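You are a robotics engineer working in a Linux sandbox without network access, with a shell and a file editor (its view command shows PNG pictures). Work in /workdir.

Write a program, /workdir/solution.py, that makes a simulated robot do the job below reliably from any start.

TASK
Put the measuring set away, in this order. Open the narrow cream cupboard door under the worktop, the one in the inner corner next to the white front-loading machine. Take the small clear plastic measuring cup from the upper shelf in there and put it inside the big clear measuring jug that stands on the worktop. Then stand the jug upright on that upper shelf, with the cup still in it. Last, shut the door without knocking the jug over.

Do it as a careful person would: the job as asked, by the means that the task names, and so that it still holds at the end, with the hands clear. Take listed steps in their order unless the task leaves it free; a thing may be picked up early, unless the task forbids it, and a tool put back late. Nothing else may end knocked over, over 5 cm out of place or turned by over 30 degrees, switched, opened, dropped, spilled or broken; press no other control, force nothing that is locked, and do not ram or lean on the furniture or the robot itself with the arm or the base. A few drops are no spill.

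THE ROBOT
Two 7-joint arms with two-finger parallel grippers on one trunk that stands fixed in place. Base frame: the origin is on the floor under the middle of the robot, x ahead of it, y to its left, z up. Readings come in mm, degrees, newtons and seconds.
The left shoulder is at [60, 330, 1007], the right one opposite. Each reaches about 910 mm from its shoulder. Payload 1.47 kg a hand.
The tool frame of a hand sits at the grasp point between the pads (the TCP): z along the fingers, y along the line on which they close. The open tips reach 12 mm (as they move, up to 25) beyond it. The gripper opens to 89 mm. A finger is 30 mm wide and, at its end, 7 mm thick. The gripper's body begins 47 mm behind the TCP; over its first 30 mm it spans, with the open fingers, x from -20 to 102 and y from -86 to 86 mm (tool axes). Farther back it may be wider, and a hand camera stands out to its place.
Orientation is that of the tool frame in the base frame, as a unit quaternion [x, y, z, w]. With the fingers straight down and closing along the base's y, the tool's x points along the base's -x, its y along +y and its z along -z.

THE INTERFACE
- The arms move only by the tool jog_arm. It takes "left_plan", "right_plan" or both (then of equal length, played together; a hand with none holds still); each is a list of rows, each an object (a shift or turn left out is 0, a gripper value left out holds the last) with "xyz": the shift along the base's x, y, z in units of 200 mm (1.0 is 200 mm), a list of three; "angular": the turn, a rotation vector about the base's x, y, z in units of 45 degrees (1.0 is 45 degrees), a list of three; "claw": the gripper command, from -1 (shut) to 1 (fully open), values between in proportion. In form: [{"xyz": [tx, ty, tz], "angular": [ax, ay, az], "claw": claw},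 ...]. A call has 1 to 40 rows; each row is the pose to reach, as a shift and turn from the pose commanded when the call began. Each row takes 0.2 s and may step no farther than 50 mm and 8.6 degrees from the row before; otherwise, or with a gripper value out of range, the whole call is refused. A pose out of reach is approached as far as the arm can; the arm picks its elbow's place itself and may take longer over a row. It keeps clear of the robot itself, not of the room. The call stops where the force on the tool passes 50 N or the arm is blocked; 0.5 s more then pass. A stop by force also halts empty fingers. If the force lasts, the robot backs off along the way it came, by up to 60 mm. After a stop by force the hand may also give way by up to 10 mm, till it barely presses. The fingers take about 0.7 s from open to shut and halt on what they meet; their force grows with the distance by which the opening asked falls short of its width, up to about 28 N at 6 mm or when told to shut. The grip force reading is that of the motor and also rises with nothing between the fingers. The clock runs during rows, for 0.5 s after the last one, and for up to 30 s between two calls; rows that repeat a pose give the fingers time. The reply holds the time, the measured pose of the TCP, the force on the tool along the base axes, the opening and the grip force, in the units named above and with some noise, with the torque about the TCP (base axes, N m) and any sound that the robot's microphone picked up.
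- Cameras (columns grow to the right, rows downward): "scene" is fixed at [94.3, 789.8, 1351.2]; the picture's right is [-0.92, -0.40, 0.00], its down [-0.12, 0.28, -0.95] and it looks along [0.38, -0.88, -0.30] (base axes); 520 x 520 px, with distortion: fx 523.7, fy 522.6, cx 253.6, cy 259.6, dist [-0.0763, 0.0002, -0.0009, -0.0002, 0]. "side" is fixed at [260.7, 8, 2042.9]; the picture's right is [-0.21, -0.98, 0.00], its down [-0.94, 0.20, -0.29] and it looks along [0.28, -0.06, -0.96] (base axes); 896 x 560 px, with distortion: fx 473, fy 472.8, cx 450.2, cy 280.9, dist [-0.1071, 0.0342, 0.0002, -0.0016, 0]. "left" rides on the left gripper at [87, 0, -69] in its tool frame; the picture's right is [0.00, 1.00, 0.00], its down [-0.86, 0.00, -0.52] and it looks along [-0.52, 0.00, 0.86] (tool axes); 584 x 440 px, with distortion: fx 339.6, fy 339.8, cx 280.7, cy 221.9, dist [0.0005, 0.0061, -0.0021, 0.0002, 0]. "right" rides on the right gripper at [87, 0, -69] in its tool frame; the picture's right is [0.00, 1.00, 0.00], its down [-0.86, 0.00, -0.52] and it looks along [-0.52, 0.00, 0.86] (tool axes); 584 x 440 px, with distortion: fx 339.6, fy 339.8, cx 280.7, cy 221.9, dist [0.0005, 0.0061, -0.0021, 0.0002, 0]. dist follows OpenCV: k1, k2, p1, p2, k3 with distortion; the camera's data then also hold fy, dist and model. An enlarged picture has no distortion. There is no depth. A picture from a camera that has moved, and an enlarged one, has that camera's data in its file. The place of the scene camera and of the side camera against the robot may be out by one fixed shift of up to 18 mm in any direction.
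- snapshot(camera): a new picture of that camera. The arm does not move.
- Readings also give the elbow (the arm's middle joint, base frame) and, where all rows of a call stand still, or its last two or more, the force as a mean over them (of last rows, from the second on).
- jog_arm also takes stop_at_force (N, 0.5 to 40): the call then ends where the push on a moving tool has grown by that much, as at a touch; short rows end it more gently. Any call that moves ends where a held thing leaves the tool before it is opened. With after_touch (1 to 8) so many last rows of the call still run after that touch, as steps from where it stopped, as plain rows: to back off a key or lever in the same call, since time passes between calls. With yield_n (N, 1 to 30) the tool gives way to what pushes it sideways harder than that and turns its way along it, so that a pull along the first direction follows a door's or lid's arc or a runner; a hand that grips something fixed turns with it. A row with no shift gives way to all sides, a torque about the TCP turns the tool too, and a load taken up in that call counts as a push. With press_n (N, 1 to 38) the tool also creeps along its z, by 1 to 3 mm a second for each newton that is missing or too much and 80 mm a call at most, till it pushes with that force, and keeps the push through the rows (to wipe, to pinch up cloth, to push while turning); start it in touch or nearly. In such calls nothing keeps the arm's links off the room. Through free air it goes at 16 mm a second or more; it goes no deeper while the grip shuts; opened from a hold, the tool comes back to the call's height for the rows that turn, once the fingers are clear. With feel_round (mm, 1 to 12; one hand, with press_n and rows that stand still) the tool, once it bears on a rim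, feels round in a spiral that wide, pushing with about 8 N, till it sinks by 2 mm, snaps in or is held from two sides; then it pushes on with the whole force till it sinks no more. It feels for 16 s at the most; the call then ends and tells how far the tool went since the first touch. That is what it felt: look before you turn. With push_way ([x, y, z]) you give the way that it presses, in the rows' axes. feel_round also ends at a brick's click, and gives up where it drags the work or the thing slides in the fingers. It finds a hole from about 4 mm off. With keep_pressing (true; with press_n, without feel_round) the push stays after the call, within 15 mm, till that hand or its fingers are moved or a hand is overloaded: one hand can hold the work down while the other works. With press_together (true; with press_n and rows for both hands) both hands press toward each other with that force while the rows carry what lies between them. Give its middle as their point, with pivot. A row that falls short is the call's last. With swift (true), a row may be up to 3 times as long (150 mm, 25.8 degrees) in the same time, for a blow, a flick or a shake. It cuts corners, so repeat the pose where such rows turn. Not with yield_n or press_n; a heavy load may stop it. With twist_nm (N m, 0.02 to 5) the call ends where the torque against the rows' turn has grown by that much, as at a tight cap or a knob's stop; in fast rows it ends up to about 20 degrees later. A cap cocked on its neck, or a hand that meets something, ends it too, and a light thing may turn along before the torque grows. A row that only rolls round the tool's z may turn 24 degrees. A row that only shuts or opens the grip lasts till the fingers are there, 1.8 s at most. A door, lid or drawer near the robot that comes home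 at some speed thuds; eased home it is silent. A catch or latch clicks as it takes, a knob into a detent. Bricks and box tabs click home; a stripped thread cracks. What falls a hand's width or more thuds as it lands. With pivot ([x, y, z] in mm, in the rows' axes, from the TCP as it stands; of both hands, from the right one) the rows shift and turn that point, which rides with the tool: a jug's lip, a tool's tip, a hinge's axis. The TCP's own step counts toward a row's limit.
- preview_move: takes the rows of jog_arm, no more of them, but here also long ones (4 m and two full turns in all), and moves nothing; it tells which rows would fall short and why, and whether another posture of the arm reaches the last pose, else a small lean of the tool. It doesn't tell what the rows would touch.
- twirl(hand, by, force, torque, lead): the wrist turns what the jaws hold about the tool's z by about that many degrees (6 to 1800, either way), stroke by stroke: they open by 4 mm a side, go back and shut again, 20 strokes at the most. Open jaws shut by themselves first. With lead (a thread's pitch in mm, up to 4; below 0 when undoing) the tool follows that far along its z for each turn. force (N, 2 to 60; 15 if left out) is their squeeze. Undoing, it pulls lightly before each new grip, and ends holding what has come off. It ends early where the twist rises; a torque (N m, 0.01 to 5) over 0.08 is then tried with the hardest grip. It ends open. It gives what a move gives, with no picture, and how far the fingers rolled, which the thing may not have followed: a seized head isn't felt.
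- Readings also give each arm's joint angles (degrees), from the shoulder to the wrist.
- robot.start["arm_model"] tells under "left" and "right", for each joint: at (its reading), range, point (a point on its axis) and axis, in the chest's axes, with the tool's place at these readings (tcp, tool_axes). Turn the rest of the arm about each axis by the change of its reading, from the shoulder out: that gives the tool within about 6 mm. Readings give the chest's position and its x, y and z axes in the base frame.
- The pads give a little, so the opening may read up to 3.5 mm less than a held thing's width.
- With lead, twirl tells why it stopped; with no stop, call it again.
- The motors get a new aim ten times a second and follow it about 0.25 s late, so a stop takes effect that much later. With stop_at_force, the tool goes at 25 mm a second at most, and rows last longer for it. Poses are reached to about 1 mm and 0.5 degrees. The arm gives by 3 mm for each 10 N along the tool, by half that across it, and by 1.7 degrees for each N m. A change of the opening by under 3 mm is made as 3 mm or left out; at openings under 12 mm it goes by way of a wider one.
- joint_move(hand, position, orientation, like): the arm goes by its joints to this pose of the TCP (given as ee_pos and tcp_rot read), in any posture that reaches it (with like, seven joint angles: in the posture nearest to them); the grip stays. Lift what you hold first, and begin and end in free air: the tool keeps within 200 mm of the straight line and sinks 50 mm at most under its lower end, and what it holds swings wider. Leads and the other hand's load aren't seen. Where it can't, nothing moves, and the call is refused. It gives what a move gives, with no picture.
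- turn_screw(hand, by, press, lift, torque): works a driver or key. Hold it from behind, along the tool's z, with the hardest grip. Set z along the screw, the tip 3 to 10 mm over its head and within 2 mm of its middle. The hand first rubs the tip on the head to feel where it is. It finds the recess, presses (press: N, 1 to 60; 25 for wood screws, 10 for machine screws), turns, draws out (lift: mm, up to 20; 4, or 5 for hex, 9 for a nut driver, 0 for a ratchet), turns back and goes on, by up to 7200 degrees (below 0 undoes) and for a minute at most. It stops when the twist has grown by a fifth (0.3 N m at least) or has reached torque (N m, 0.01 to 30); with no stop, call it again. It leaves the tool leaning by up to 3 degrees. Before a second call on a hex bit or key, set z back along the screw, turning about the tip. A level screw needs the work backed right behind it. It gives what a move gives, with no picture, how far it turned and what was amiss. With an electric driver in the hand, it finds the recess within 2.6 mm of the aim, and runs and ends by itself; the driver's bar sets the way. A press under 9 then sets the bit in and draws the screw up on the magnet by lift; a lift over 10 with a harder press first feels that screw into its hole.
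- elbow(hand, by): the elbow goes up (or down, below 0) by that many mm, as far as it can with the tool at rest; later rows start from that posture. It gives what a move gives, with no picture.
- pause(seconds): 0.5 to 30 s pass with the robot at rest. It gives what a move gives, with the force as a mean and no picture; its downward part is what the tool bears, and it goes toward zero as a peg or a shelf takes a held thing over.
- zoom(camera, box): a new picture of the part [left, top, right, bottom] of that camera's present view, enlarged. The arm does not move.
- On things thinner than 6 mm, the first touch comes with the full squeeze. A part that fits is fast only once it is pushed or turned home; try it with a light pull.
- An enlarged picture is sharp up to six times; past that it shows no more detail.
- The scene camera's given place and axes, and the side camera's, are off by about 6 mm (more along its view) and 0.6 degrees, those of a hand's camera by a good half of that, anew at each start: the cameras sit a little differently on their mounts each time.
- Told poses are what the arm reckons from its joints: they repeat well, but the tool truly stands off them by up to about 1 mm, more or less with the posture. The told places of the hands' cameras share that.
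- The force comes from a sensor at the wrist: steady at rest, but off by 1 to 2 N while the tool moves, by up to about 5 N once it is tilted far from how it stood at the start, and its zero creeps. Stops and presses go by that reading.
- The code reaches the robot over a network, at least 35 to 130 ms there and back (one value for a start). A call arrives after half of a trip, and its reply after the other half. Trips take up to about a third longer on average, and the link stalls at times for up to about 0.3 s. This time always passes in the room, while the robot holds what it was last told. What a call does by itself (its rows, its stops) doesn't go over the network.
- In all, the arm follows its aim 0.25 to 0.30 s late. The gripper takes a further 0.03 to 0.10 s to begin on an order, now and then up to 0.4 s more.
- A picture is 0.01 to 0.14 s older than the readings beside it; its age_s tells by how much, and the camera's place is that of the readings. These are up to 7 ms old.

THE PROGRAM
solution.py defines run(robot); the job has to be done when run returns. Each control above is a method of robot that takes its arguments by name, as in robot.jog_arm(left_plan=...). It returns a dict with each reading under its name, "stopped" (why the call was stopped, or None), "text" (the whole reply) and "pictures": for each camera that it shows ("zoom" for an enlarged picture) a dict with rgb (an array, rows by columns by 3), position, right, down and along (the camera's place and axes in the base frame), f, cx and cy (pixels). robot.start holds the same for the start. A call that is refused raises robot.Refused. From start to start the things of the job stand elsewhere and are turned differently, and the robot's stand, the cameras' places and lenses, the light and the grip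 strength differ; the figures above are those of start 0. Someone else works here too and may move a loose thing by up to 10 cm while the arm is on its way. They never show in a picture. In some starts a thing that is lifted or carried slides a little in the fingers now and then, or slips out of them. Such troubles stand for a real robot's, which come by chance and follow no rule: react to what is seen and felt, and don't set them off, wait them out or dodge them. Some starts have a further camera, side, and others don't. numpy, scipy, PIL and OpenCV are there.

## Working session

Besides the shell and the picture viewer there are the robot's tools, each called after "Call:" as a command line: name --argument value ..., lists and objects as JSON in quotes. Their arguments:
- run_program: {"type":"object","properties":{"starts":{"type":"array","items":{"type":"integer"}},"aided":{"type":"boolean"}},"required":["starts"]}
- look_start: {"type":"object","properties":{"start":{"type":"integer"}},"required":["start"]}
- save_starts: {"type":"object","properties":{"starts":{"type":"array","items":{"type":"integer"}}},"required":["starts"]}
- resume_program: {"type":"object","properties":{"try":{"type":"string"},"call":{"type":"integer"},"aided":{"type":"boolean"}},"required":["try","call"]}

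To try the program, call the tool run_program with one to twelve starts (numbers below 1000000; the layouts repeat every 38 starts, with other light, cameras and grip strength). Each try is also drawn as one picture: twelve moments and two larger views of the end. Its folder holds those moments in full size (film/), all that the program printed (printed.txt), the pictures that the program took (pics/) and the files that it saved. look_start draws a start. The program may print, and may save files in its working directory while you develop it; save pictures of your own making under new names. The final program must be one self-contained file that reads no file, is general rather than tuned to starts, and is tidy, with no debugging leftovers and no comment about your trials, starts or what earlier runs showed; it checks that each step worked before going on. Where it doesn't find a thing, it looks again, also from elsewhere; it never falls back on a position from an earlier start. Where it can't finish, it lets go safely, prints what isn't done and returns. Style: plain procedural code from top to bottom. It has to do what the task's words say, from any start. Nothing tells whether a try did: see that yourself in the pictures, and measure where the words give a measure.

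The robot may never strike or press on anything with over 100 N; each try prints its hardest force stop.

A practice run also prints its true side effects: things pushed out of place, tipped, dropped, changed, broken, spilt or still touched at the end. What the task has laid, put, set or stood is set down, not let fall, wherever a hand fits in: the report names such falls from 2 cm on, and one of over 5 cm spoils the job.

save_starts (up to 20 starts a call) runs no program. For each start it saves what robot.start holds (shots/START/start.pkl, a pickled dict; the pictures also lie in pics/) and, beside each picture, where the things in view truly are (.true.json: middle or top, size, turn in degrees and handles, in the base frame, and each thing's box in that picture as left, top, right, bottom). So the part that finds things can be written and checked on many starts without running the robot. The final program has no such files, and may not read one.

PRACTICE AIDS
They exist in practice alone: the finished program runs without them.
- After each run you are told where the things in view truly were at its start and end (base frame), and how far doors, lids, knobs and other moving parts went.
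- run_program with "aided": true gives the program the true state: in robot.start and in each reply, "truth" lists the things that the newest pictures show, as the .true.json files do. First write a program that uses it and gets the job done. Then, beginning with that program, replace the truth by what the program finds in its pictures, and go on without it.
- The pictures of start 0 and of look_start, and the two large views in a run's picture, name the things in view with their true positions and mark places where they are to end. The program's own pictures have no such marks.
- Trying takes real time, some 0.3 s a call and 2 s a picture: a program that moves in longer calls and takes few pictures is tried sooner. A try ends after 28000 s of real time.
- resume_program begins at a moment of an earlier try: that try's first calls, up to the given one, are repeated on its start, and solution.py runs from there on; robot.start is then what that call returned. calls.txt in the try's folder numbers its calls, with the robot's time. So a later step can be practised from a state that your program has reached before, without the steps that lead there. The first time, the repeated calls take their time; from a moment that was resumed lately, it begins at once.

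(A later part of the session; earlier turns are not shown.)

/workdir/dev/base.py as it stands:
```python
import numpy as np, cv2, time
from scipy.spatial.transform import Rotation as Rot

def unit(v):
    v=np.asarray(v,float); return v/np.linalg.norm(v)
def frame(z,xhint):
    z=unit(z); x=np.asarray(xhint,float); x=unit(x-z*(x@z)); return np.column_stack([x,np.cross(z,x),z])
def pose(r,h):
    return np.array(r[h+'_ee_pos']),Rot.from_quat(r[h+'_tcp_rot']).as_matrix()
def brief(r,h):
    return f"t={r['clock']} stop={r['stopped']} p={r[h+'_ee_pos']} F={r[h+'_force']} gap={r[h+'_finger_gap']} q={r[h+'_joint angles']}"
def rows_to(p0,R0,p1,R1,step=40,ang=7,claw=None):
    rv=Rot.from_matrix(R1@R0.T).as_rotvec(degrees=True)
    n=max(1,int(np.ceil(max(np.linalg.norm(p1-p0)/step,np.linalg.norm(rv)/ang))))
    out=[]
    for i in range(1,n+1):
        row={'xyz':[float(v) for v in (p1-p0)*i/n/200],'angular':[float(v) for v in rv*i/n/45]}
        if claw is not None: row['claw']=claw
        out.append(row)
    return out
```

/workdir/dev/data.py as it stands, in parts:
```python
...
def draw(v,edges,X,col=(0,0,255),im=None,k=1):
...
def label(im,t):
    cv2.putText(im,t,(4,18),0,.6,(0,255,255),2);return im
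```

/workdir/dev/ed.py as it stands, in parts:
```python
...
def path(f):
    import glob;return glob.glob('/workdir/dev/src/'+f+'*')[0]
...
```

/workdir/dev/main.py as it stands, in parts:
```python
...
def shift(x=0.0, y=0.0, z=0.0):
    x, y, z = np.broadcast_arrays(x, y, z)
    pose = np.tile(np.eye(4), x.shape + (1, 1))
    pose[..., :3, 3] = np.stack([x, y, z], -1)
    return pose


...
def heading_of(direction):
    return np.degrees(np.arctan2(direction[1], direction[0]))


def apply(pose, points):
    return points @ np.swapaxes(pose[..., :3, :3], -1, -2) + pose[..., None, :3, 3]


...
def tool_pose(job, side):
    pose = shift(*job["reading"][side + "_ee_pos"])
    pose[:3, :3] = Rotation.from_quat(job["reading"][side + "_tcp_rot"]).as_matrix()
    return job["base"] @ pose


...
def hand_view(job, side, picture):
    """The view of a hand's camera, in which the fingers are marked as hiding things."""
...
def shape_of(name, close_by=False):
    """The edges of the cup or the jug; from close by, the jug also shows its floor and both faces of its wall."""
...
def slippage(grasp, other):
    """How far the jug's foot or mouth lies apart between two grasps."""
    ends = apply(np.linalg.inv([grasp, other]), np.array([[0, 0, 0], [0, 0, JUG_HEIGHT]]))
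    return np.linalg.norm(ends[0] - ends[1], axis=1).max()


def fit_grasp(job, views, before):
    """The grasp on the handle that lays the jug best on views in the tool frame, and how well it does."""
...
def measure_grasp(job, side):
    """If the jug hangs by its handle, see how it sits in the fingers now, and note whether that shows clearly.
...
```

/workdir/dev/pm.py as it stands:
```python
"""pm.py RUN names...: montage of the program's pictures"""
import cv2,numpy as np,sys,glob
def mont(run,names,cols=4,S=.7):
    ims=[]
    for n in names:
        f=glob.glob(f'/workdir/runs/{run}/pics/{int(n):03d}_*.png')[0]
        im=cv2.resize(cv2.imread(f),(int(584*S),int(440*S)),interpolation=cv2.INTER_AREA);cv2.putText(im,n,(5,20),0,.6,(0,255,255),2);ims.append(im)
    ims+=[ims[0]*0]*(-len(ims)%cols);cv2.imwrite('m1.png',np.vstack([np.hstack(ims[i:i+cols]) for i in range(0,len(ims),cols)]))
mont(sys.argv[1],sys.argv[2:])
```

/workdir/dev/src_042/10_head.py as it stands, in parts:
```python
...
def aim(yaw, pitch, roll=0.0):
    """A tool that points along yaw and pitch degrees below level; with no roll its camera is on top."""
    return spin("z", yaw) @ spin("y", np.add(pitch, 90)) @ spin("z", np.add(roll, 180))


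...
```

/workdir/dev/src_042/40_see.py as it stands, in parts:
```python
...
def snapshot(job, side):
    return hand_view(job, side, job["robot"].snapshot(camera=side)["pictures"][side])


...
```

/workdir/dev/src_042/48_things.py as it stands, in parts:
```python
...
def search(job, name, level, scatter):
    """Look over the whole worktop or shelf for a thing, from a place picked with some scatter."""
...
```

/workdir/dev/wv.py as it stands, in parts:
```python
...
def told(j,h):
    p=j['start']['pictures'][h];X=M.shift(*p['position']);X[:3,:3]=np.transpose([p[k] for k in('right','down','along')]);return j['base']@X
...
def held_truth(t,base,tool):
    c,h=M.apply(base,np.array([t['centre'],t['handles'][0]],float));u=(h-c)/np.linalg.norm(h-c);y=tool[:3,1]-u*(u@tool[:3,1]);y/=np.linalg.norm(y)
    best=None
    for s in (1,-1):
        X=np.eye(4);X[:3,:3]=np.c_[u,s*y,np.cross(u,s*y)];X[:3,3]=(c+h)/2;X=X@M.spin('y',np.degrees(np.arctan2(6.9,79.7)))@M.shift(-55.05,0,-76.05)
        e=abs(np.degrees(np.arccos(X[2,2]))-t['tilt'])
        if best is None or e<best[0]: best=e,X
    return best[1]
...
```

View /workdir/dev/m1.png

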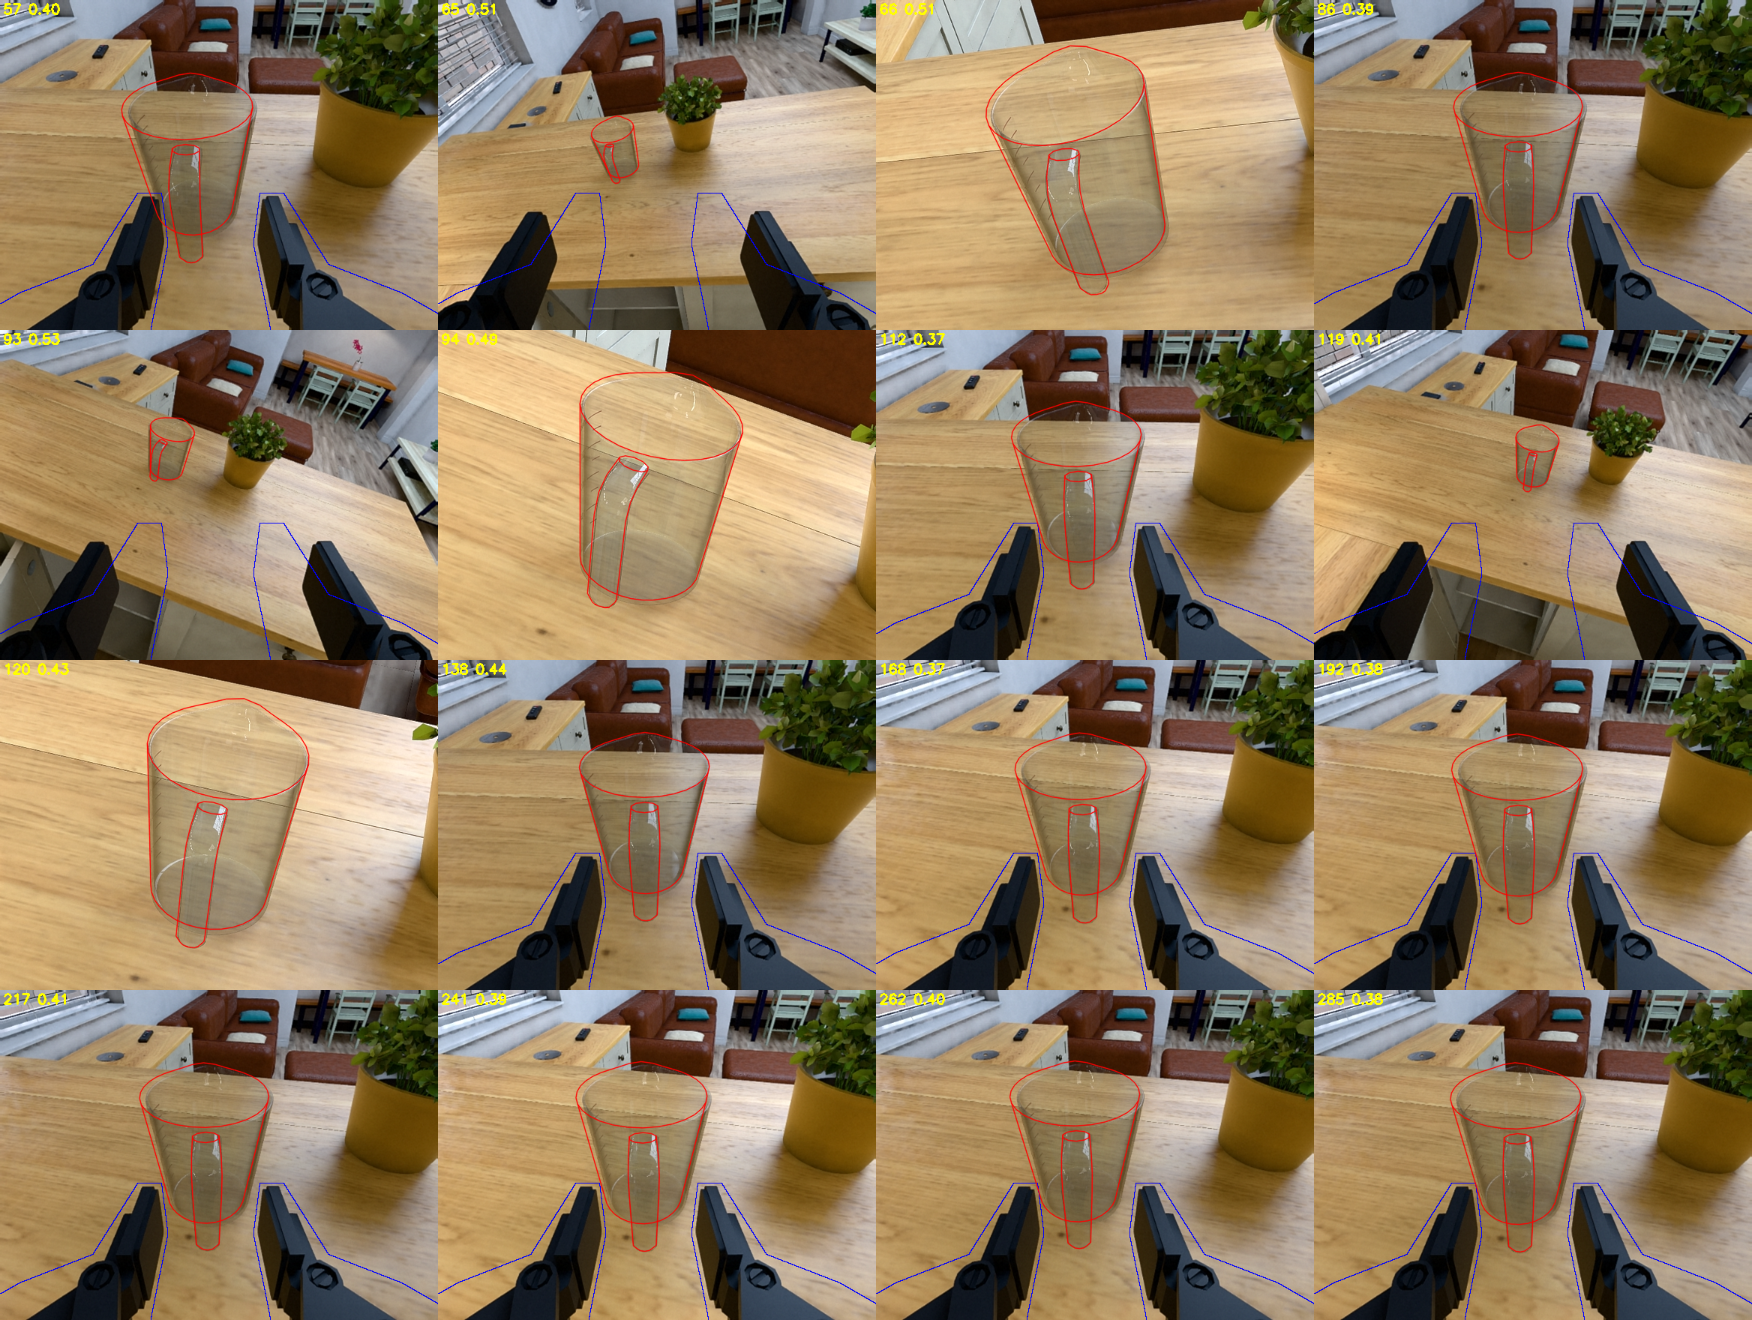

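```bash
cd /workdir; sed -n 80,112p runs/042_start128/calls.txt | tr '\n' ';'; echo; ls runs/042_start128/pics/*.png | xargs -n1 basename | tr '\n' ' '; cat dev/probe.py; cat dev/harness.py | head -60; cat dev/wv.py
```

```text
80 190.1 s elbow;81 192.7 s jog_arm;82 192.8 s snapshot;83 195.0 s jog_arm;84 195.0 s snapshot;85 196.2 s jog_arm;86 196.3 s snapshot;87 197.3 s jog_arm;88 202.8 s jog_arm;89 202.9 s snapshot;90 205.7 s jog_arm;91 205.8 s snapshot;92 208.0 s elbow;93 210.2 s jog_arm;94 210.3 s snapshot;95 212.3 s elbow;96 214.7 s jog_arm;97 214.8 s snapshot;98 230.3 s jog_arm;99 234.2 s jog_arm;100 245.6 s jog_arm;101 245.6 s snapshot;102 249.7 s jog_arm;103 253.9 s jog_arm;104 253.9 s snapshot;105 256.0 s elbow;106 257.6 s jog_arm;107 257.7 s snapshot;108 262.2 s jog_arm;109 262.3 s snapshot;110 264.4 s elbow;111 267.2 s jog_arm;112 267.3 s snapshot;
000_left.png 000_right.png 000_scene.png 000_side.png 008_right.png 009_right.png 010_zoom.png 019_right.png 043_right.png 044_zoom.png 056_right.png 057_zoom.png 073_right.png 078_right.png 080_right.png 084_right.png 086_right.png 089_right.png 091_right.png 095_right.png 098_right.png 100_right.png 104_right.png 107_right.png 109_right.png 112_right.png 115_right.png 118_right.png 121_right.png 127_right.png 130_right.png 133_right.png 136_right.png 139_right.png 142_right.png 150_right.png 156_right.png 157_zoom.png 161_right.png 162_zoom.png 164_right.png 165_zoom.png 170_right.png 171_right.png 172_zoom.png 177_right.png 178_zoom.png 184_right.png 185_zoom.png 192_right.png 193_zoom.png import sys; sys.path.insert(0,'/workdir/dev')
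from base import *
import kin, pickle, vis
S={}
def init(robot,s):
    r=robot.start; st=pickle.load(open(f'/workdir/shots/{s%38}/start.pkl','rb'))
    S.update(robot=robot,r=r,arms={h:kin.make_arm(st,h) for h in ('left','right')},log=[],K=vis.kframe(s))
def jp(h,p,T,q=None):
    robot=S['robot']
    if q is None:
        a=S['arms'][h]; q0=np.array(S['r'][h+'_joint angles'])
        Q,ok=kin.ik(a,np.vstack([q0,np.random.default_rng(0).uniform(*a['range'].T,(200,7))]),np.array(p,float),T)
        if not ok.any(): print('no ik'); return
        Q=Q[ok]; q=Q[np.argmin(np.linalg.norm((Q-q0)*[2,2,2,2,1,1,.5],axis=1))]
    try:
        r=robot.joint_move(hand=h,position=[float(v) for v in p],orientation=list(Rot.from_matrix(T).as_quat()),like=[float(v) for v in q]); print(brief(r,h),np.round(q)); S['r']=r; return r
    except robot.Refused as e: print('refused',e,np.round(q))
def jq(h,q):
    p,T=kin.fk(S['arms'][h],np.array(q,float)); return jp(h,p[0],T[0],q)
def jog(h,rows,**kw):
    r=S['robot'].jog_arm(**{h+'_plan':rows},**kw); S['r']=r; print(brief(r,h)); return r
def lin(h,p,T=None,step=40,claw=None,**kw):
    p0,T0=pose(S['r'],h); return jog(h,rows_to(p0,T0,np.array(p,float),T0 if T is None else T,step=step,claw=claw),**kw)
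def shot(c,box=None):
    robot=S['robot']
    r=robot.snapshot(camera=c) if box is None else robot.zoom(camera=c,box=box)
    s=list(r['pictures'].values())[0]
    S['log'].append((S['r'],s,r.get('truth'))); pickle.dump(S['log'],open('log.pkl','wb')); return r
def camat(c,look,up):
    T=frame(look,up)@Rot.from_rotvec([0,np.radians(31.2),0]).as_matrix()
    return np.array(c)-T@[87,0,-69],T
def k2b(p,T):
    O,R=S['K']; return R@np.array(p,float)+O,R@T
"""Development only: logs calls and views, gives the truth."""
import os
os.environ['OMP_NUM_THREADS']='1'
import pickle,time,numpy as np,vis,sim
import main as M
np.set_printoptions(precision=1,suppress=True,linewidth=200)
class Log:
    def __init__(s,robot): s.robot=robot;s.start=robot.start;s.Refused=robot.Refused;s.T={};s.note(robot.start);s.job=None;s.n=0
    def note(s,r):
        t=r.get('truth') or []
        if isinstance(t,dict): t=t.get('things') or sum((v if isinstance(v,list) else v.get('things',[]) for v in t.values() if isinstance(v,(list,dict))),[])
        for x in t: s.T[x['name']]=x
    def __getattr__(s,name):
        f=getattr(s.robot,name)
        def g(**kw):
            r=f(**kw);s.n+=1;s.note(r);j=s.job
            h=kw.get('hand') or ('left' if 'left_plan' in kw else 'right' if 'right_plan' in kw else None)
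            rest={k:(len(v) if k.endswith('plan') else v) for k,v in kw.items()}
            if h and j:
                k={**j,'reading':r}
                print(f'  [{s.n}] {name}',rest,'t',r['clock'],'p',M.tool_pose(k,h)[:3,3],'F',k['base'][:3,:3]@r[h+'_force'],'gap',M.gap_of(k,h),'STOP '+str(r['stopped']) if r.get('stopped') else '',[l for l in r['text'].split('\n') if 'sound' in l.lower() or 'heard' in l.lower()] or '')
            else: print(f'  [{s.n}] {name}',rest)
            return r
        return g
def layout_of(st):
    best=None
    for s in range(38):
        o=pickle.load(open(f'/workdir/shots/{s}/start.pkl','rb'))
        d=np.abs(o['pictures']['left']['rgb'][::8,::8].astype(float)/o['pictures']['left']['rgb'].mean((0,1))-st['pictures']['left']['rgb'][::8,::8]/st['pictures']['left']['rgb'].mean((0,1))).mean()
        if best is None or d<best[0]: best=(d,s)
    return best[1]
def begin(robot,s=None):
    rb=Log(robot)
    if s is None:
        j=rb.T.get('measuring jug')
        s=min(range(38),key=lambda k:np.linalg.norm(np.subtract(vis.truth(k)['measuring jug']['centre'],j['centre']))) if j else layout_of(robot.start)
    job=sim.new_job(rb,s);rb.job=job;job['things']=sim.true_things(s);job['layout']=s
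    print('layout',s,{k:v[:2,3] for k,v in job['things'].items()})
    pr=getattr(M.plan_route,'orig',M.plan_route)
    def plan(job,side,task):
        t=time.time();r=pr(job,side,task);print('   route',side,len(task['room']),r and sim.route_least(job,side,r),round(time.time()-t,1));return r
    plan.orig=pr;M.plan_route=plan
    return job
def true_cup(job):
    c=job['robot'].T.get('egg water measure')
    return None if c is None else np.linalg.inv(sim.room_of(job['layout']))@M.shift(*c['centre'][:2],c['foot_top_z'][0])
def keep(job,name,view):
    if view is not None:
        n=job['robot'].n
        pickle.dump({**view,'truth':dict(job['robot'].T),'layout':job['layout'],'room':job['room'],'reading':{k:v for k,v in job['reading'].items() if k!='pictures'}},open(f'v{n:03d}_{name}.pkl','wb'))
def true_pose(job,name):
    if name=='cup': return true_cup(job)
    j=job['robot'].T['measuring jug'];X=sim.true_things(job['layout'],job['robot'].T)['jug'];X[2,3]=j['foot_top_z'][0];return X
def report(job,tag):
    T=job['robot'].T;o=[]
    for n,k in (('jug','measuring jug'),('cup','egg water measure')):
        if k in T: X=true_pose(job,n);o.append(f"{n} {X[:3,3]} yaw {M.heading_of(X[:,0]):.0f} tilt {T[k]['tilt']}")
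    print('TRUE',tag,' | '.join(o))
def aided_look(job,side,name):
    keep(job,name+'near',M.snapshot(job,side));report(job,'look '+name)
"""Saved views of spy runs, with the camera also reckoned from the tool's reading."""
import os
os.environ['OMP_NUM_THREADS']='1'
import pickle,numpy as np,main as M,glob,re
np.set_printoptions(precision=2,suppress=True,linewidth=200)
def truth(w,name):
    t=w['truth'].get({'jug':'measuring jug','cup':'egg water measure'}[name]);b=np.linalg.inv(w['room'])
    if not t or t['tilt']>1: return None
    c=M.apply(b,np.array([t['centre']],float))[0];a=0
    if name=='jug': h=M.apply(b,np.array(t['handles'],float))[0];a=M.heading_of(h-c);c=c-15.2*M.spin('z',a)[:3,0]
    return M.shift(c[0],c[1],t['foot_top_z'][0])@M.spin('z',a)
def told(j,h):
    p=j['start']['pictures'][h];X=M.shift(*p['position']);X[:3,:3]=np.transpose([p[k] for k in('right','down','along')]);return j['base']@X
def views(pat,who='fit_standing'):
  for d in sorted(glob.glob('/workdir/runs/'+pat)):
    js=sorted(glob.glob(d+'/job*open_door.pkl'))
    if not js: continue
    j=pickle.load(open(js[0],'rb'));j['reading']=j['start'];C={h:np.linalg.inv(M.tool_pose(j,h))@told(j,h) for h in M.SIDES}
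    P={};last={}
    for l in open(d+'/printed.txt'):
        m=re.match(r'  \[(\d+)\] (\w+) (\{.*?\})',l)
        if not m: continue
        h='left' if 'left' in m[3] else 'right';p=re.search(r' p \[(.*?)\]',l)
        if p: last[h]=np.array(p[1].split(),float)
        elif h in last: P[int(m[1])]=h,last[h],m[2]
    for f in sorted(glob.glob(d+f'/w*{who}.pkl')):
        n=int(f.split('/w')[-1][:3])
        if n not in P: continue
        w=pickle.load(open(f,'rb'));h,p,kind=P[n];K=j['mounts'][h]@C[h] if 'mounts' in j else j['cameras'][h];T=w['pose']@np.linalg.inv(K)
        w['off']=T[:3,3]-p;T[:3,3]=p;w['rigid']=T@K;w['side']=h;w['kind']=kind;w['run']=d.split('/')[-1];w['n']=n;w['T']=T;w['C']=C[h]
        yield w
def held_truth(t,base,tool):
    c,h=M.apply(base,np.array([t['centre'],t['handles'][0]],float));u=(h-c)/np.linalg.norm(h-c);y=tool[:3,1]-u*(u@tool[:3,1]);y/=np.linalg.norm(y)
    best=None
    for s in (1,-1):
        X=np.eye(4);X[:3,:3]=np.c_[u,s*y,np.cross(u,s*y)];X[:3,3]=(c+h)/2;X=X@M.spin('y',np.degrees(np.arctan2(6.9,79.7)))@M.shift(-55.05,0,-76.05)
        e=abs(np.degrees(np.arccos(X[2,2]))-t['tilt'])
        if best is None or e<best[0]: best=e,X
    return best[1]
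def held_views(pat):
    for w in views(pat,'fit_held'):
        if w['held'][0]=='jug':
            w['X']=held_truth(w['truth']['measuring jug'],np.linalg.inv(w['room']),w['tool']);w['pose']=w['rigid'];yield w
```

```bash
cd /workdir/dev; python3 pm.py 042_start128 57 109 112 115 118 121 127 130 161 162 164 165; grep -n "" ../runs/042_start128/calls.txt | sed -n 60,80p | tr '\n' ';'
```

```text
60:60 154.4 s jog_arm;61:61 154.5 s snapshot;62:62 158.1 s jog_arm;63:63 163.1 s jog_arm;64:64 163.2 s snapshot;65:65 170.2 s jog_arm;66:66 170.3 s snapshot;67:67 172.3 s jog_arm;68:68 172.5 s snapshot;69:69 173.7 s jog_arm;70:70 173.8 s snapshot;71:71 174.8 s jog_arm;72:72 179.2 s elbow;73:73 181.2 s jog_arm;74:74 181.3 s snapshot;75:75 183.5 s jog_arm;76:76 183.6 s snapshot;77:77 184.8 s jog_arm;78:78 184.9 s snapshot;79:79 185.9 s jog_arm;80:80 190.1 s elbow;
```

View /workdir/dev/m1.png

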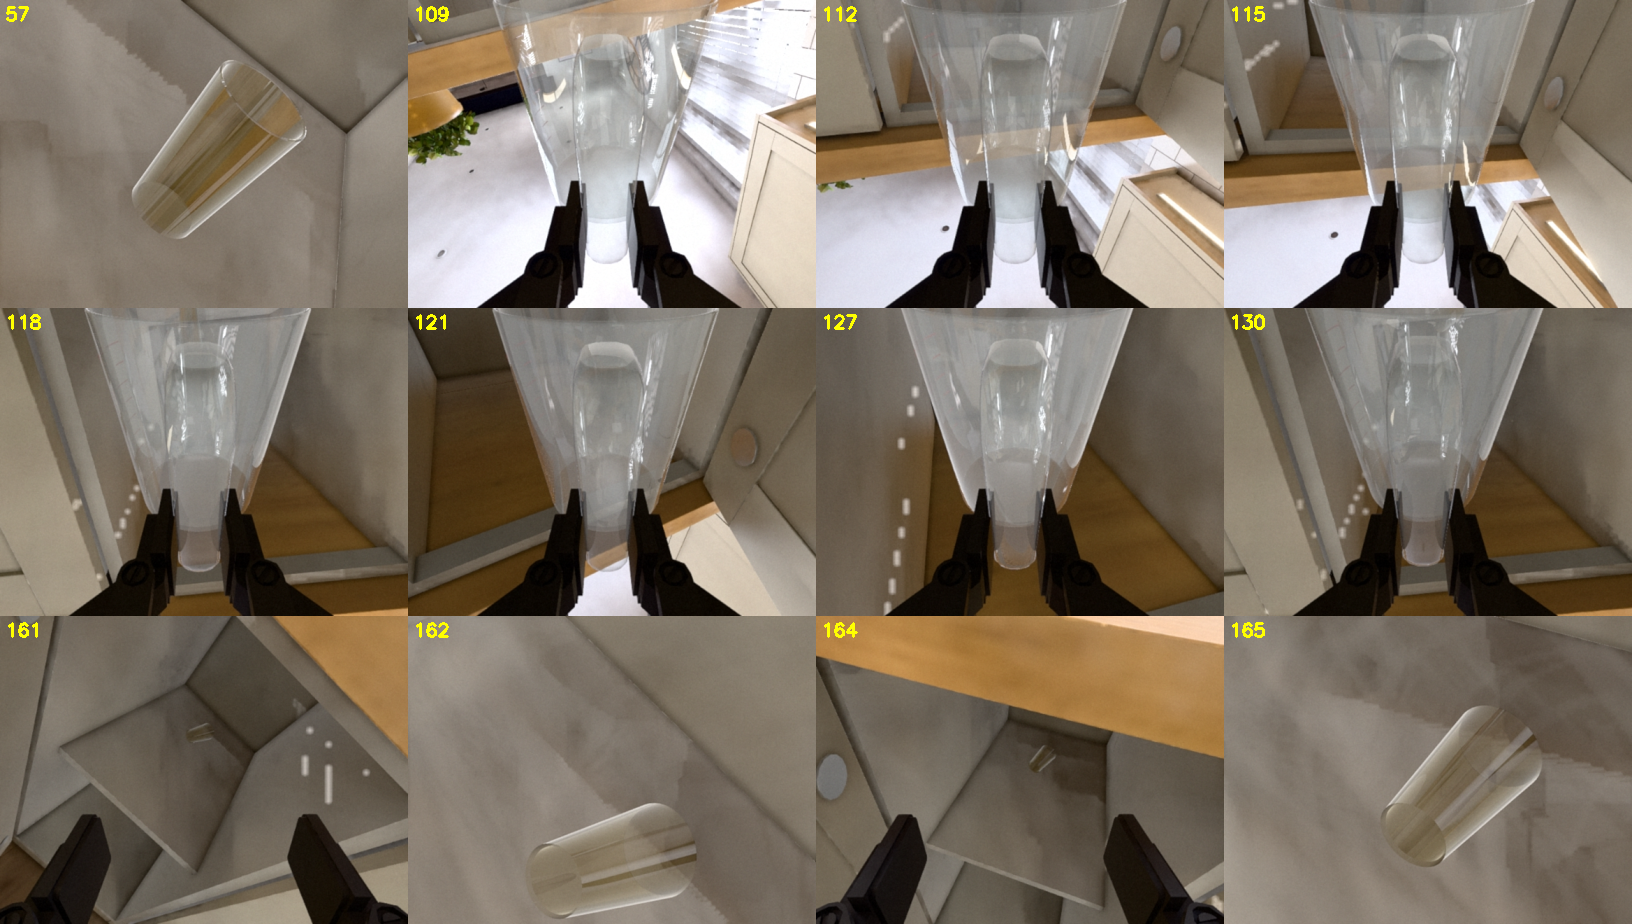

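```bash
cd /workdir; cat > solution.py <<'EOF'
import numpy as np
def run(robot):
    r=robot.start
    print({k:r[k] for k in ('clock','right_ee_pos','right_tcp_rot','right_force','right_finger_gap')})
    print(r['text'][-600:])
    for c in ('right','left','scene'):
        s=robot.snapshot(camera=c)
        print(c,[(t['name'],t['centre'],t.get('tilt'),t.get('handles'),t.get('foot_top_z')) for t in s['truth'] if 'measur' in t['name']])
EOF
```

```text
(no output)
```

Call:
resume_program --try "042_start128" --call 98 --aided true

```text
start 128: the program ran to its end; ended at 231 s after 3 calls; force stops 0; side effects: measuring jug tipped; measuring jug is still touched; picture: runs/044_start128/film.png
truly, at the start (base frame, mm): corner cupboard door middle [604.0, -190.0, 530.0], turned to 0.0 degrees (shut 0.0, open 72.0); measuring jug middle [403.0, -495.0, 1008.0], turned 74.0 degrees
truly, at the end (base frame, mm): corner cupboard door middle [560.0, 15.0, 530.0], turned to 69.9 degrees (shut 0.0, open 72.0); measuring jug middle [784.0, -445.0, 686.0], turned 126.0 degrees; tumble dryer start button middle [662.0, 20.0, 762.0], slid to -0.0 (shut 0.0, open 2.0)
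truly, parts that move: corner cupboard door turns from 0 (shut) to 72 (open) degrees: 0 at the start, 0 to 69.9 on the way, 69.9 at the end; tumble dryer programme dial turns from 0 (shut) to 300 (open) degrees: -0 at the start, -0 to -0 on the way, -0 at the end; tumble dryer start button slides from 0 (shut) to 2 (open) mm: -0 at the start, -0 to -0 on the way, -0 at the end; tumble dryer power button slides from 0 (shut) to 2 (open) mm: -0 at the start, -0 to -0 on the way, -0 at the end; tumble dryer door turns from 0 (shut) to 100 (open) degrees: 0 at the start, 0 to 0 on the way, 0 at the end
{'clock': 230.3, 'right_ee_pos': [732.2, -374.8, 702.5], 'right_tcp_rot': [0.306, 0.593, -0.336, 0.665], 'right_force': [0.1, -0.4, -1.0], 'right_finger_gap': 21.7}
inger_gap: 88.7
left_finger_force: 0.0
left_joint angles: [16.5, -26.3, -25.9, 79.5, -18.8, 107.5, -94.8]
left_elbow: [-17.0, 377.0, 1290.9]
right_ee_pos: [732.2, -374.8, 702.5]
right_tcp_rot: [0.306, 0.593, -0.336, 0.665]
right_force: [0.1, -0.4, -1.0]
right_moment: [0.2, 0.12, 0.03]
right_finger_gap: 21.7
right_finger_force: 28.1
right_joint angles: [43.9, 88.6, -41.7, 76.0, -71.7, 58.6, -23.4]
right_elbow: [296.2, -151.0, 974.9]
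right joints allow a turn about the tool's z of: [220.0, -150.0]
chest position: [-0.1, 0.3, 1007.0]
chest axes: [[1.0, 0.0, 0.0], [0.0, 1.0, 0.0], [0.0, 0.0, 1.0]]
right [('measuring jug', [783.0, -446.0, 685.0], 173, [[736.0, -380.0, 689.0]], [602.0, 769.0])]
left [('measuring jug', [783.0, -445.0, 686.0], 173, [[736.0, -380.0, 689.0]], [602.0, 769.0])]
scene [('measuring jug', [784.0, -445.0, 686.0], 173, [[737.0, -380.0, 689.0]], [603.0, 770.0])]
```

```bash
cd /workdir/dev; cp main.py ../solution.py; cat > t33.py <<'EOF'
import os;os.environ['OMP_NUM_THREADS']='1'
import main as M,pickle,json,glob,cv2,numpy as np,data,sys,wv
np.set_printoptions(precision=1,suppress=True,linewidth=200)
job=pickle.load(open(sorted(glob.glob('/workdir/runs/043_start128/job*_nest_cup.pkl'))[0],'rb'))
job['reading']={'right_ee_pos': [732.2, -374.8, 702.5], 'right_tcp_rot': [0.306, 0.593, -0.336, 0.665],'right_finger_gap':21.7}
T=M.tool_pose(job,'right')
X=wv.held_truth({'centre':[783.3,-445.3,685.7],'handles':[[736.3,-380,689]],'tilt':173},job['base'],T);g=np.linalg.inv(X)@T
def tell(g): return f"pads {(g@M.shift(z=10))[:3,3]} pitch {M.heading_of(-g[[0,2],2]):.1f}"
print('true',tell(g),'far rim',M.apply(X,np.array([[-60,0,145.3]]))[0]-[0,0,533],'tool',T[:3,3])
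def view(n):
    f=glob.glob(f'/workdir/runs/042_start128/pics/{n:03d}_*.json')[0];p=json.load(open(f));p['rgb']=cv2.imread(f[:-4]+'png')[:,:,::-1].copy()
    cam=np.eye(4);cam[:3,:3]=np.transpose([p[k] for k in('right','down','along')]);cam[:3,3]=p['position']
    C=np.linalg.inv(M.tool_pose({**job,'reading':job['start']},'right'))@wv.told(job,'right')
    T=cam@np.linalg.inv(C)
    j={**job,'reading':{'right_ee_pos':T[:3,3],'right_tcp_rot':M.Rotation.from_matrix(T[:3,:3]).as_quat(),'right_finger_gap':21.7}}
    v=M.hand_view(j,'right',p);return {**v,'pose':np.linalg.inv(M.tool_pose(j,'right'))@v['pose']}
ims=[]
if __name__=='__main__':
  for n in [80,84,91,95,104,107,109,112,115,118,121,127]:
    v=view(n);f,q=M.fit_grasp(job,[v],g)
    print(n,tell(f),'q %.2f'%q,'err %.0f'%M.slippage(f,g),'far rim',M.apply(T@np.linalg.inv(f),np.array([[-60,0,145.3]]))[0]-[0,0,533])
    im=data.draw(v,M.shape_of('jug',True),np.linalg.inv(f));im=data.draw(v,M.shape_of('jug',True),np.linalg.inv(g),(0,255,0),im)
    ims.append(cv2.resize(data.label(im,f'{n} {q:.2f}'),(438,330)))
  cv2.imwrite('m1.png',np.vstack([np.hstack(ims[i:i+4]) for i in range(0,12,4)]))
EOF
python3 t33.py
```

```text
true pads [93.7 -0.1 64.6] pitch 13.6 far rim [ 377.6 -244.7   71.1] tool [ 227.2 -221.4  702.5]
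80 pads [93.6  0.  64.8] pitch 10.7 q 0.57 err 6 far rim [ 382.4 -244.3   78.5]
84 pads [93.6  0.2 64.5] pitch 10.5 q 0.62 err 7 far rim [ 382.8 -244.5   78.9]
91 pads [95.6  0.2 66. ] pitch 7.9 q 0.50 err 15 far rim [ 388.5 -246.8   86.9]
95 pads [93.7  0.  66. ] pitch 9.4 q 0.46 err 11 far rim [ 385.3 -240.7   83.3]
104 pads [95.7  0.3 60.4] pitch -0.4 q 0.46 err 29 far rim [ 399.6 -248.1  104.4]
107 pads [93.5  0.1 63.8] pitch 6.4 q 0.45 err 15 far rim [ 388.5 -246.7   88.7]
109 pads [93.8  0.1 63.6] pitch 5.8 q 0.41 err 16 far rim [ 389.7 -247.3   90.2]
112 pads [94.5  0.  66. ] pitch 8.9 q 0.51 err 12 far rim [ 385.8 -247.1   84.4]
115 pads [95.4  0.1 65.4] pitch 8.7 q 0.52 err 12 far rim [ 387.1 -246.9   84.3]
118 pads [93.9 -0.2 64.3] pitch 6.6 q 0.59 err 15 far rim [ 388.5 -247.2   88.7]
121 pads [93.4 -0.  64.8] pitch 6.6 q 0.56 err 15 far rim [ 388.2 -247.    89.3]
127 pads [93.4 -0.1 63.7] pitch 8.8 q 0.61 err 9 far rim [ 385.2 -243.8   82.3]
```

View /workdir/dev/m1.png

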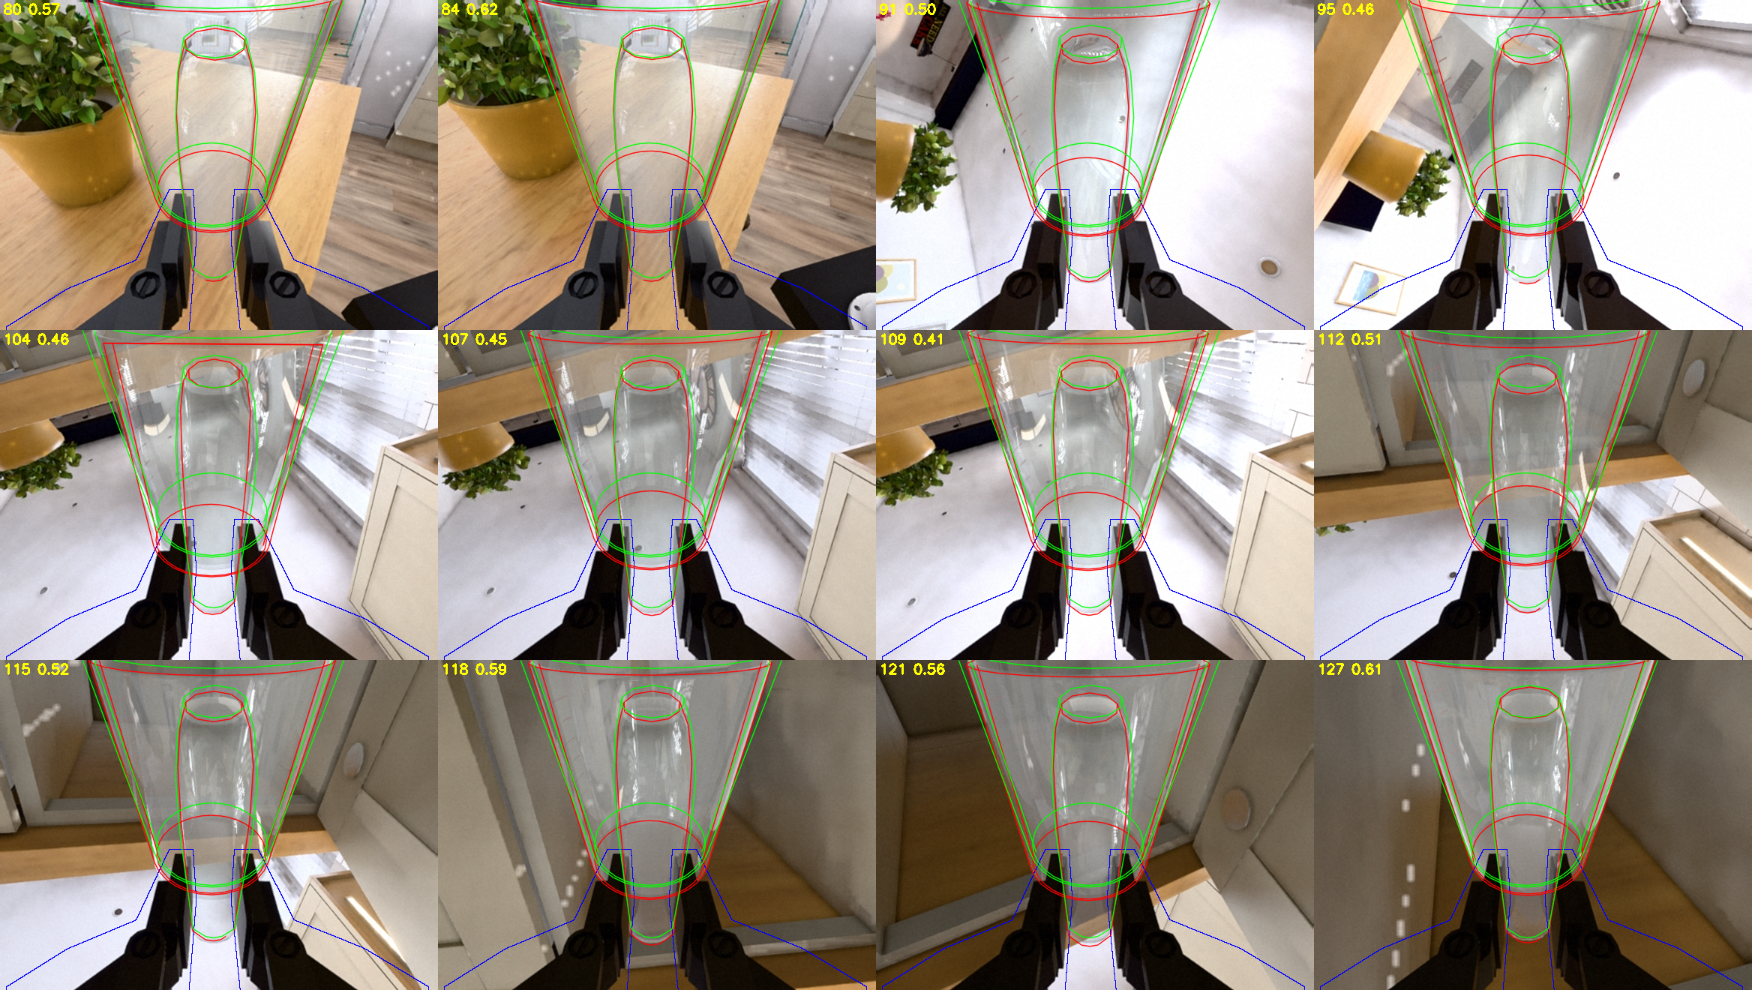

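```bash
cd /workdir/dev; ls ../runs/*/w*fit_grasp.pkl | cut -d/ -f3 | uniq -c | tr '\n' ';'; ls ../runs/*/nod*.pkl | wc -l; ls h*.py; cat h6.py | head -60; sed -n 1,12p mkheld.py
```

```text
      8 036_start114;     31 036_start117;      7 036_start67;     15 036_start68;      9 041_start102;     20 041_start51;      7 041_start58;     18 043_start128;     29 043_start131;     13 043_start133;48
h1.py
h2.py
h3.py
h4.py
h5.py
h6.py
harness.py
import os,sys
os.environ['OMP_NUM_THREADS']='1'
from diag import *
R=float(sys.argv[1])
src=inspect.getsource(M.cover_task).replace('short = spread(','short, roll = spread(').replace('** 0.5))','** 0.5), (-%f, %f))'%(R,R)).replace('@ spin("y", tilt) @','@ spin("y", tilt) @ spin("x", roll) @').replace('liking = -(np.abs(last_yaw - yaw)','liking = -(np.abs(last_yaw - yaw)+3*np.abs(roll)')
exec(src,M.__dict__);M.DICE=10
for s in map(int,sys.argv[2:]):
    job=full_job(s);job['random']=np.random.default_rng(s);job['sure']={};M.choose_worker(job);h=job['worker'];print(s,h,job['handy spot'][:2,3])
    for hold in [(-6,55,10),(-15,44,16)]:
        g=M.handle_grasp(*hold);t=M.options(job,h,M.cover_task,g,30) and M.options(job,h,M.cover_task,g,20)
        t=M.options(job,h,M.cover_task,g,10) or None
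        if t:
            k=np.argmax(t['room']);X=t['ways'][k,10];print(' ',hold,'room',t['room'].max().round(),'roll',np.degrees(np.arcsin(X[2,1])).round())
        why(job,h,M.cover_task,g,0,n=1)
import wv,pickle,numpy as np,main as M,glob
W=[]
for f in sorted(glob.glob('/workdir/runs/030_*/w*measure_grasp.pkl')):
    w=pickle.load(open(f,'rb'));w['run']=f.split('/')[-2];w['n']=int(f.split('/w')[-1][:3])
    w['X']=wv.held_truth(w['truth']['measuring jug'],np.linalg.inv(w['room']),w['tool']);W.append(w)
W+=pickle.load(open('held.pkl','rb'))
out=[]
for w in W:
    I=np.linalg.inv(w['tool'])
    out.append({'rgb':w['rgb'],'lens':w['lens'],'pose':I@w['pose'],'unhidden':w['unhidden'],'run':w['run'],'n':w['n'],'g':np.linalg.inv(w['X'])@w['tool'],'before':w['held'][1],'tool':w['tool'],'fit':w['fit']})
pickle.dump(out,open('held2.pkl','wb'));print(len(out))
for w in out[:139]:
```

```bash
cd /workdir/dev; ls *.pkl; cat > mk3.py <<'EOF'
import wv,pickle,numpy as np,main as M,glob,re,os
out=[]
for d in sorted(glob.glob('/workdir/runs/0*')):
    if not glob.glob(d+'/w*fit_grasp.pkl'): continue
    pos=None;L=open(d+'/printed.txt').read().split('\n')
    for i,l in enumerate(L):
        m=re.search(r' p \[(.*?)\]',l)
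        if m: pos=np.array(m[1].split(),float)
        m=re.search(r'GRASP\[(\d+)\].*true pads \[(.*?)\] pitch (\S+)',l)
        f=m and f'{d}/w{int(m[1]):03d}_fit_grasp.pkl'
        if m and os.path.exists(f):
            w=pickle.load(open(f,'rb'));p=np.array(m[2].split(),float)
            g=M.shift(*p)@M.aim(180,float(m[3]))@M.shift(z=-10)
            out.append({k:w[k] for k in('rgb','lens','pose','unhidden')}|{'run':d.split('/')[-1],'n':int(m[1]),'g':g,'before':w['held'][1],'tilt':w['truth']['measuring jug']['tilt'],'pos':pos})
print(len(out))
for f in sorted(glob.glob('/workdir/runs/*/nod*.pkl')):
    w=pickle.load(open(f,'rb'))[0];X=w['tool']@np.linalg.inv(w['g'])
    out.append({k:w[k] for k in('rgb','lens','pose','unhidden','g','n','before')}|{'run':f.split('/')[-2],'tilt':np.degrees(np.arccos(X[2,2])),'pos':w['tool'][:3,3]})
print(len(out))
if os.path.exists('held2.pkl'):
  for w in pickle.load(open('held2.pkl','rb')):
    X=w['tool']@np.linalg.inv(w['g']);out.append({k:w[k] for k in('rgb','lens','pose','unhidden','g','n','before','run')}|{'tilt':np.degrees(np.arccos(X[2,2])),'pos':w['tool'][:3,3]})
print(len(out));pickle.dump(out,open('/tmp/held3.pkl','wb'))
EOF
python3 mk3.py; df -h /workdir /tmp | cat; ls /tmp/*.pkl
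```

```text
mounts.pkl
r41.pkl
rot.pkl
wrist.pkl
140
Filesystem      Size  Used Avail Use% Mounted on
/dev/vda        252G  6.4G   75G   8% /
/dev/vda        252G  6.4G   75G   8% /
/tmp/log.pkl
/tmp/prob13.pklTraceback (most recent call last):
  File "/workdir/dev/mk3.py", line 18, in <module>
    out.append({k:w[k] for k in('rgb','lens','pose','unhidden','g','n','before')}|{'run':f.split('/')[-2],'tilt':np.degrees(np.arccos(X[2,2])),'pos':w['tool'][:3,3]})
                  ~^^^
KeyError: 'n'
```

```bash
cd /workdir/dev; ls ../runs/*/nod*.pkl | cut -d/ -f3 | uniq -c;  ls ../runs/*/w*measure_grasp.pkl ../runs/*/w*fit_held.pkl 2>/dev/null| cut -d/ -f3 | uniq -c | tr '\n' ';'; python3 - <<'EOF'
import pickle,glob
for f in sorted(glob.glob('/workdir/runs/*/nod*.pkl'))[::8]:
    w=pickle.load(open(f,'rb'));print(f,len(w),w[0].keys())
EOF
```

```text
     28 031_start108
     17 031_start74
      1 032_start108
      1 033_start108
      1 034_start108
      2 026_start21;      2 026_start22;      2 026_start4;      4 026_start5;      4 028_start10;      4 028_start11;      4 028_start12;      4 028_start13;      4 028_start15;      6 028_start17;      2 028_start26;      2 028_start3;      2 028_start37;      4 028_start6;      4 028_start7;      4 028_start8;      2 029_start100;      2 029_start101;      4 029_start103;      4 029_start104;      3 029_start108;      4 029_start90;      4 029_start92;      4 029_start94;     21 029_start95;      2 029_start96;      4 029_start99;     11 030_start108;     11 030_start40;     22 030_start57;      4 030_start67;      5 030_start68;     16 030_start69;     22 030_start70;      7 030_start71;      9 030_start72;     14 030_start73;     18 030_start74;     28 031_start108;     17 031_start74;/workdir/runs/031_start108/nod053.pkl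 4 dict_keys(['rgb', 'lens', 'pose', 'unhidden', 'g', 'n', 'tool', 'before'])
/workdir/runs/031_start108/nod139.pkl 4 dict_keys(['rgb', 'lens', 'pose', 'unhidden', 'g', 'n', 'tool', 'before'])
/workdir/runs/031_start108/nod227.pkl 4 dict_keys(['rgb', 'lens', 'pose', 'unhidden', 'g', 'n', 'tool', 'before'])
/workdir/runs/031_start108/nod397.pkl 4 dict_keys(['rgb', 'lens', 'pose', 'unhidden', 'g', 'n', 'tool', 'before'])
/workdir/runs/031_start74/nod128.pkl 4 dict_keys(['rgb', 'lens', 'pose', 'unhidden', 'g', 'n', 'tool', 'before'])
/workdir/runs/031_start74/nod294.pkl 4 dict_keys(['rgb', 'lens', 'pose', 'unhidden', 'g', 'n', 'tool', 'before'])
```

```bash
cd /workdir/dev; python3 - <<'EOF'
s=open('mk3.py').read()
s=s.replace("for k in('rgb','lens','pose','unhidden','g','n','before')}|{'run':f.split('/')[-2],","for k in('rgb','lens','pose','unhidden','g','before')}|{'n':int(f[-7:-4]),'run':f.split('/')[-2],")
s=s[:s.index("if os.path.exists('held2.pkl')")]+'''
for f in sorted(glob.glob('/workdir/runs/030_*/w*measure_grasp.pkl')):
    w=pickle.load(open(f,'rb'));X=wv.held_truth(w['truth']['measuring jug'],np.linalg.inv(w['room']),w['tool'])
    out.append({'rgb':w['rgb'],'lens':w['lens'],'pose':np.linalg.inv(w['tool'])@w['pose'],'unhidden':w['unhidden'],'run':f.split('/')[-2],'n':int(f.split('/w')[-1][:3]),'g':np.linalg.inv(X)@w['tool'],'before':w['held'][1],'pos':w['tool'][:3,3],'tilt':w['truth']['measuring jug']['tilt']})
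print(len(out));pickle.dump(out,open('/tmp/held3.pkl','wb'))
'''
open('mk3.py','w').write(s)
EOF
python3 mk3.py; cat > t34.py <<'EOF'
import os;os.environ['OMP_NUM_THREADS']='1'
import main as M,pickle,numpy as np,sys,time
from multiprocessing import Pool
np.set_printoptions(precision=1,suppress=True,linewidth=200)
W=pickle.load(open('/tmp/held3.pkl','rb'))
def pit(g): return M.heading_of(-g[[0,2],2])
def far(f,g): return M.apply(g@np.linalg.inv(f),np.array([[-60,0,145.3]]))[0]-[-60,0,145.3]
def one(i):
    w=W[i];f,q=M.fit_grasp({'random':np.random.default_rng(i)},[w],w['before']);return f,q
if __name__=='__main__':
    with Pool(2) as p: R=p.map(one,range(len(W)))
    pickle.dump(R,open('/tmp/r34.pkl','wb'))
    for w,(f,q) in zip(W,R):
        if w['tilt']>120 and w['pos'][2]<850: print(w['run'],w['n'],'true',(w['g']@M.shift(z=10))[[0,2],3],'%.1f'%pit(w['g']),'dp %.1f'%(pit(f)-pit(w['g'])),'far',far(f,w['g']),'q %.2f'%q)
EOF
time python3 t34.py
```

```text
140Traceback (most recent call last):
  File "/workdir/dev/mk3.py", line 18, in <module>
    out.append({k:w[k] for k in('rgb','lens','pose','unhidden','g','before')}|{'n':int(f[-7:-4]),'run':f.split('/')[-2],'tilt':np.degrees(np.arccos(X[2,2])),'pos':w['tool'][:3,3]})
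                  ~^^^
KeyError: 'before'
Traceback (most recent call last):
  File "/workdir/dev/t34.py", line 5, in <module>
    W=pickle.load(open('/tmp/held3.pkl','rb'))
                  ~~~~^^^^^^^^^^^^^^^^^^^^^^^
FileNotFoundError: [Errno 2] No such file or directory: '/tmp/held3.pkl'

real	0m0.298s
user	0m0.265s
sys	0m0.028s
```

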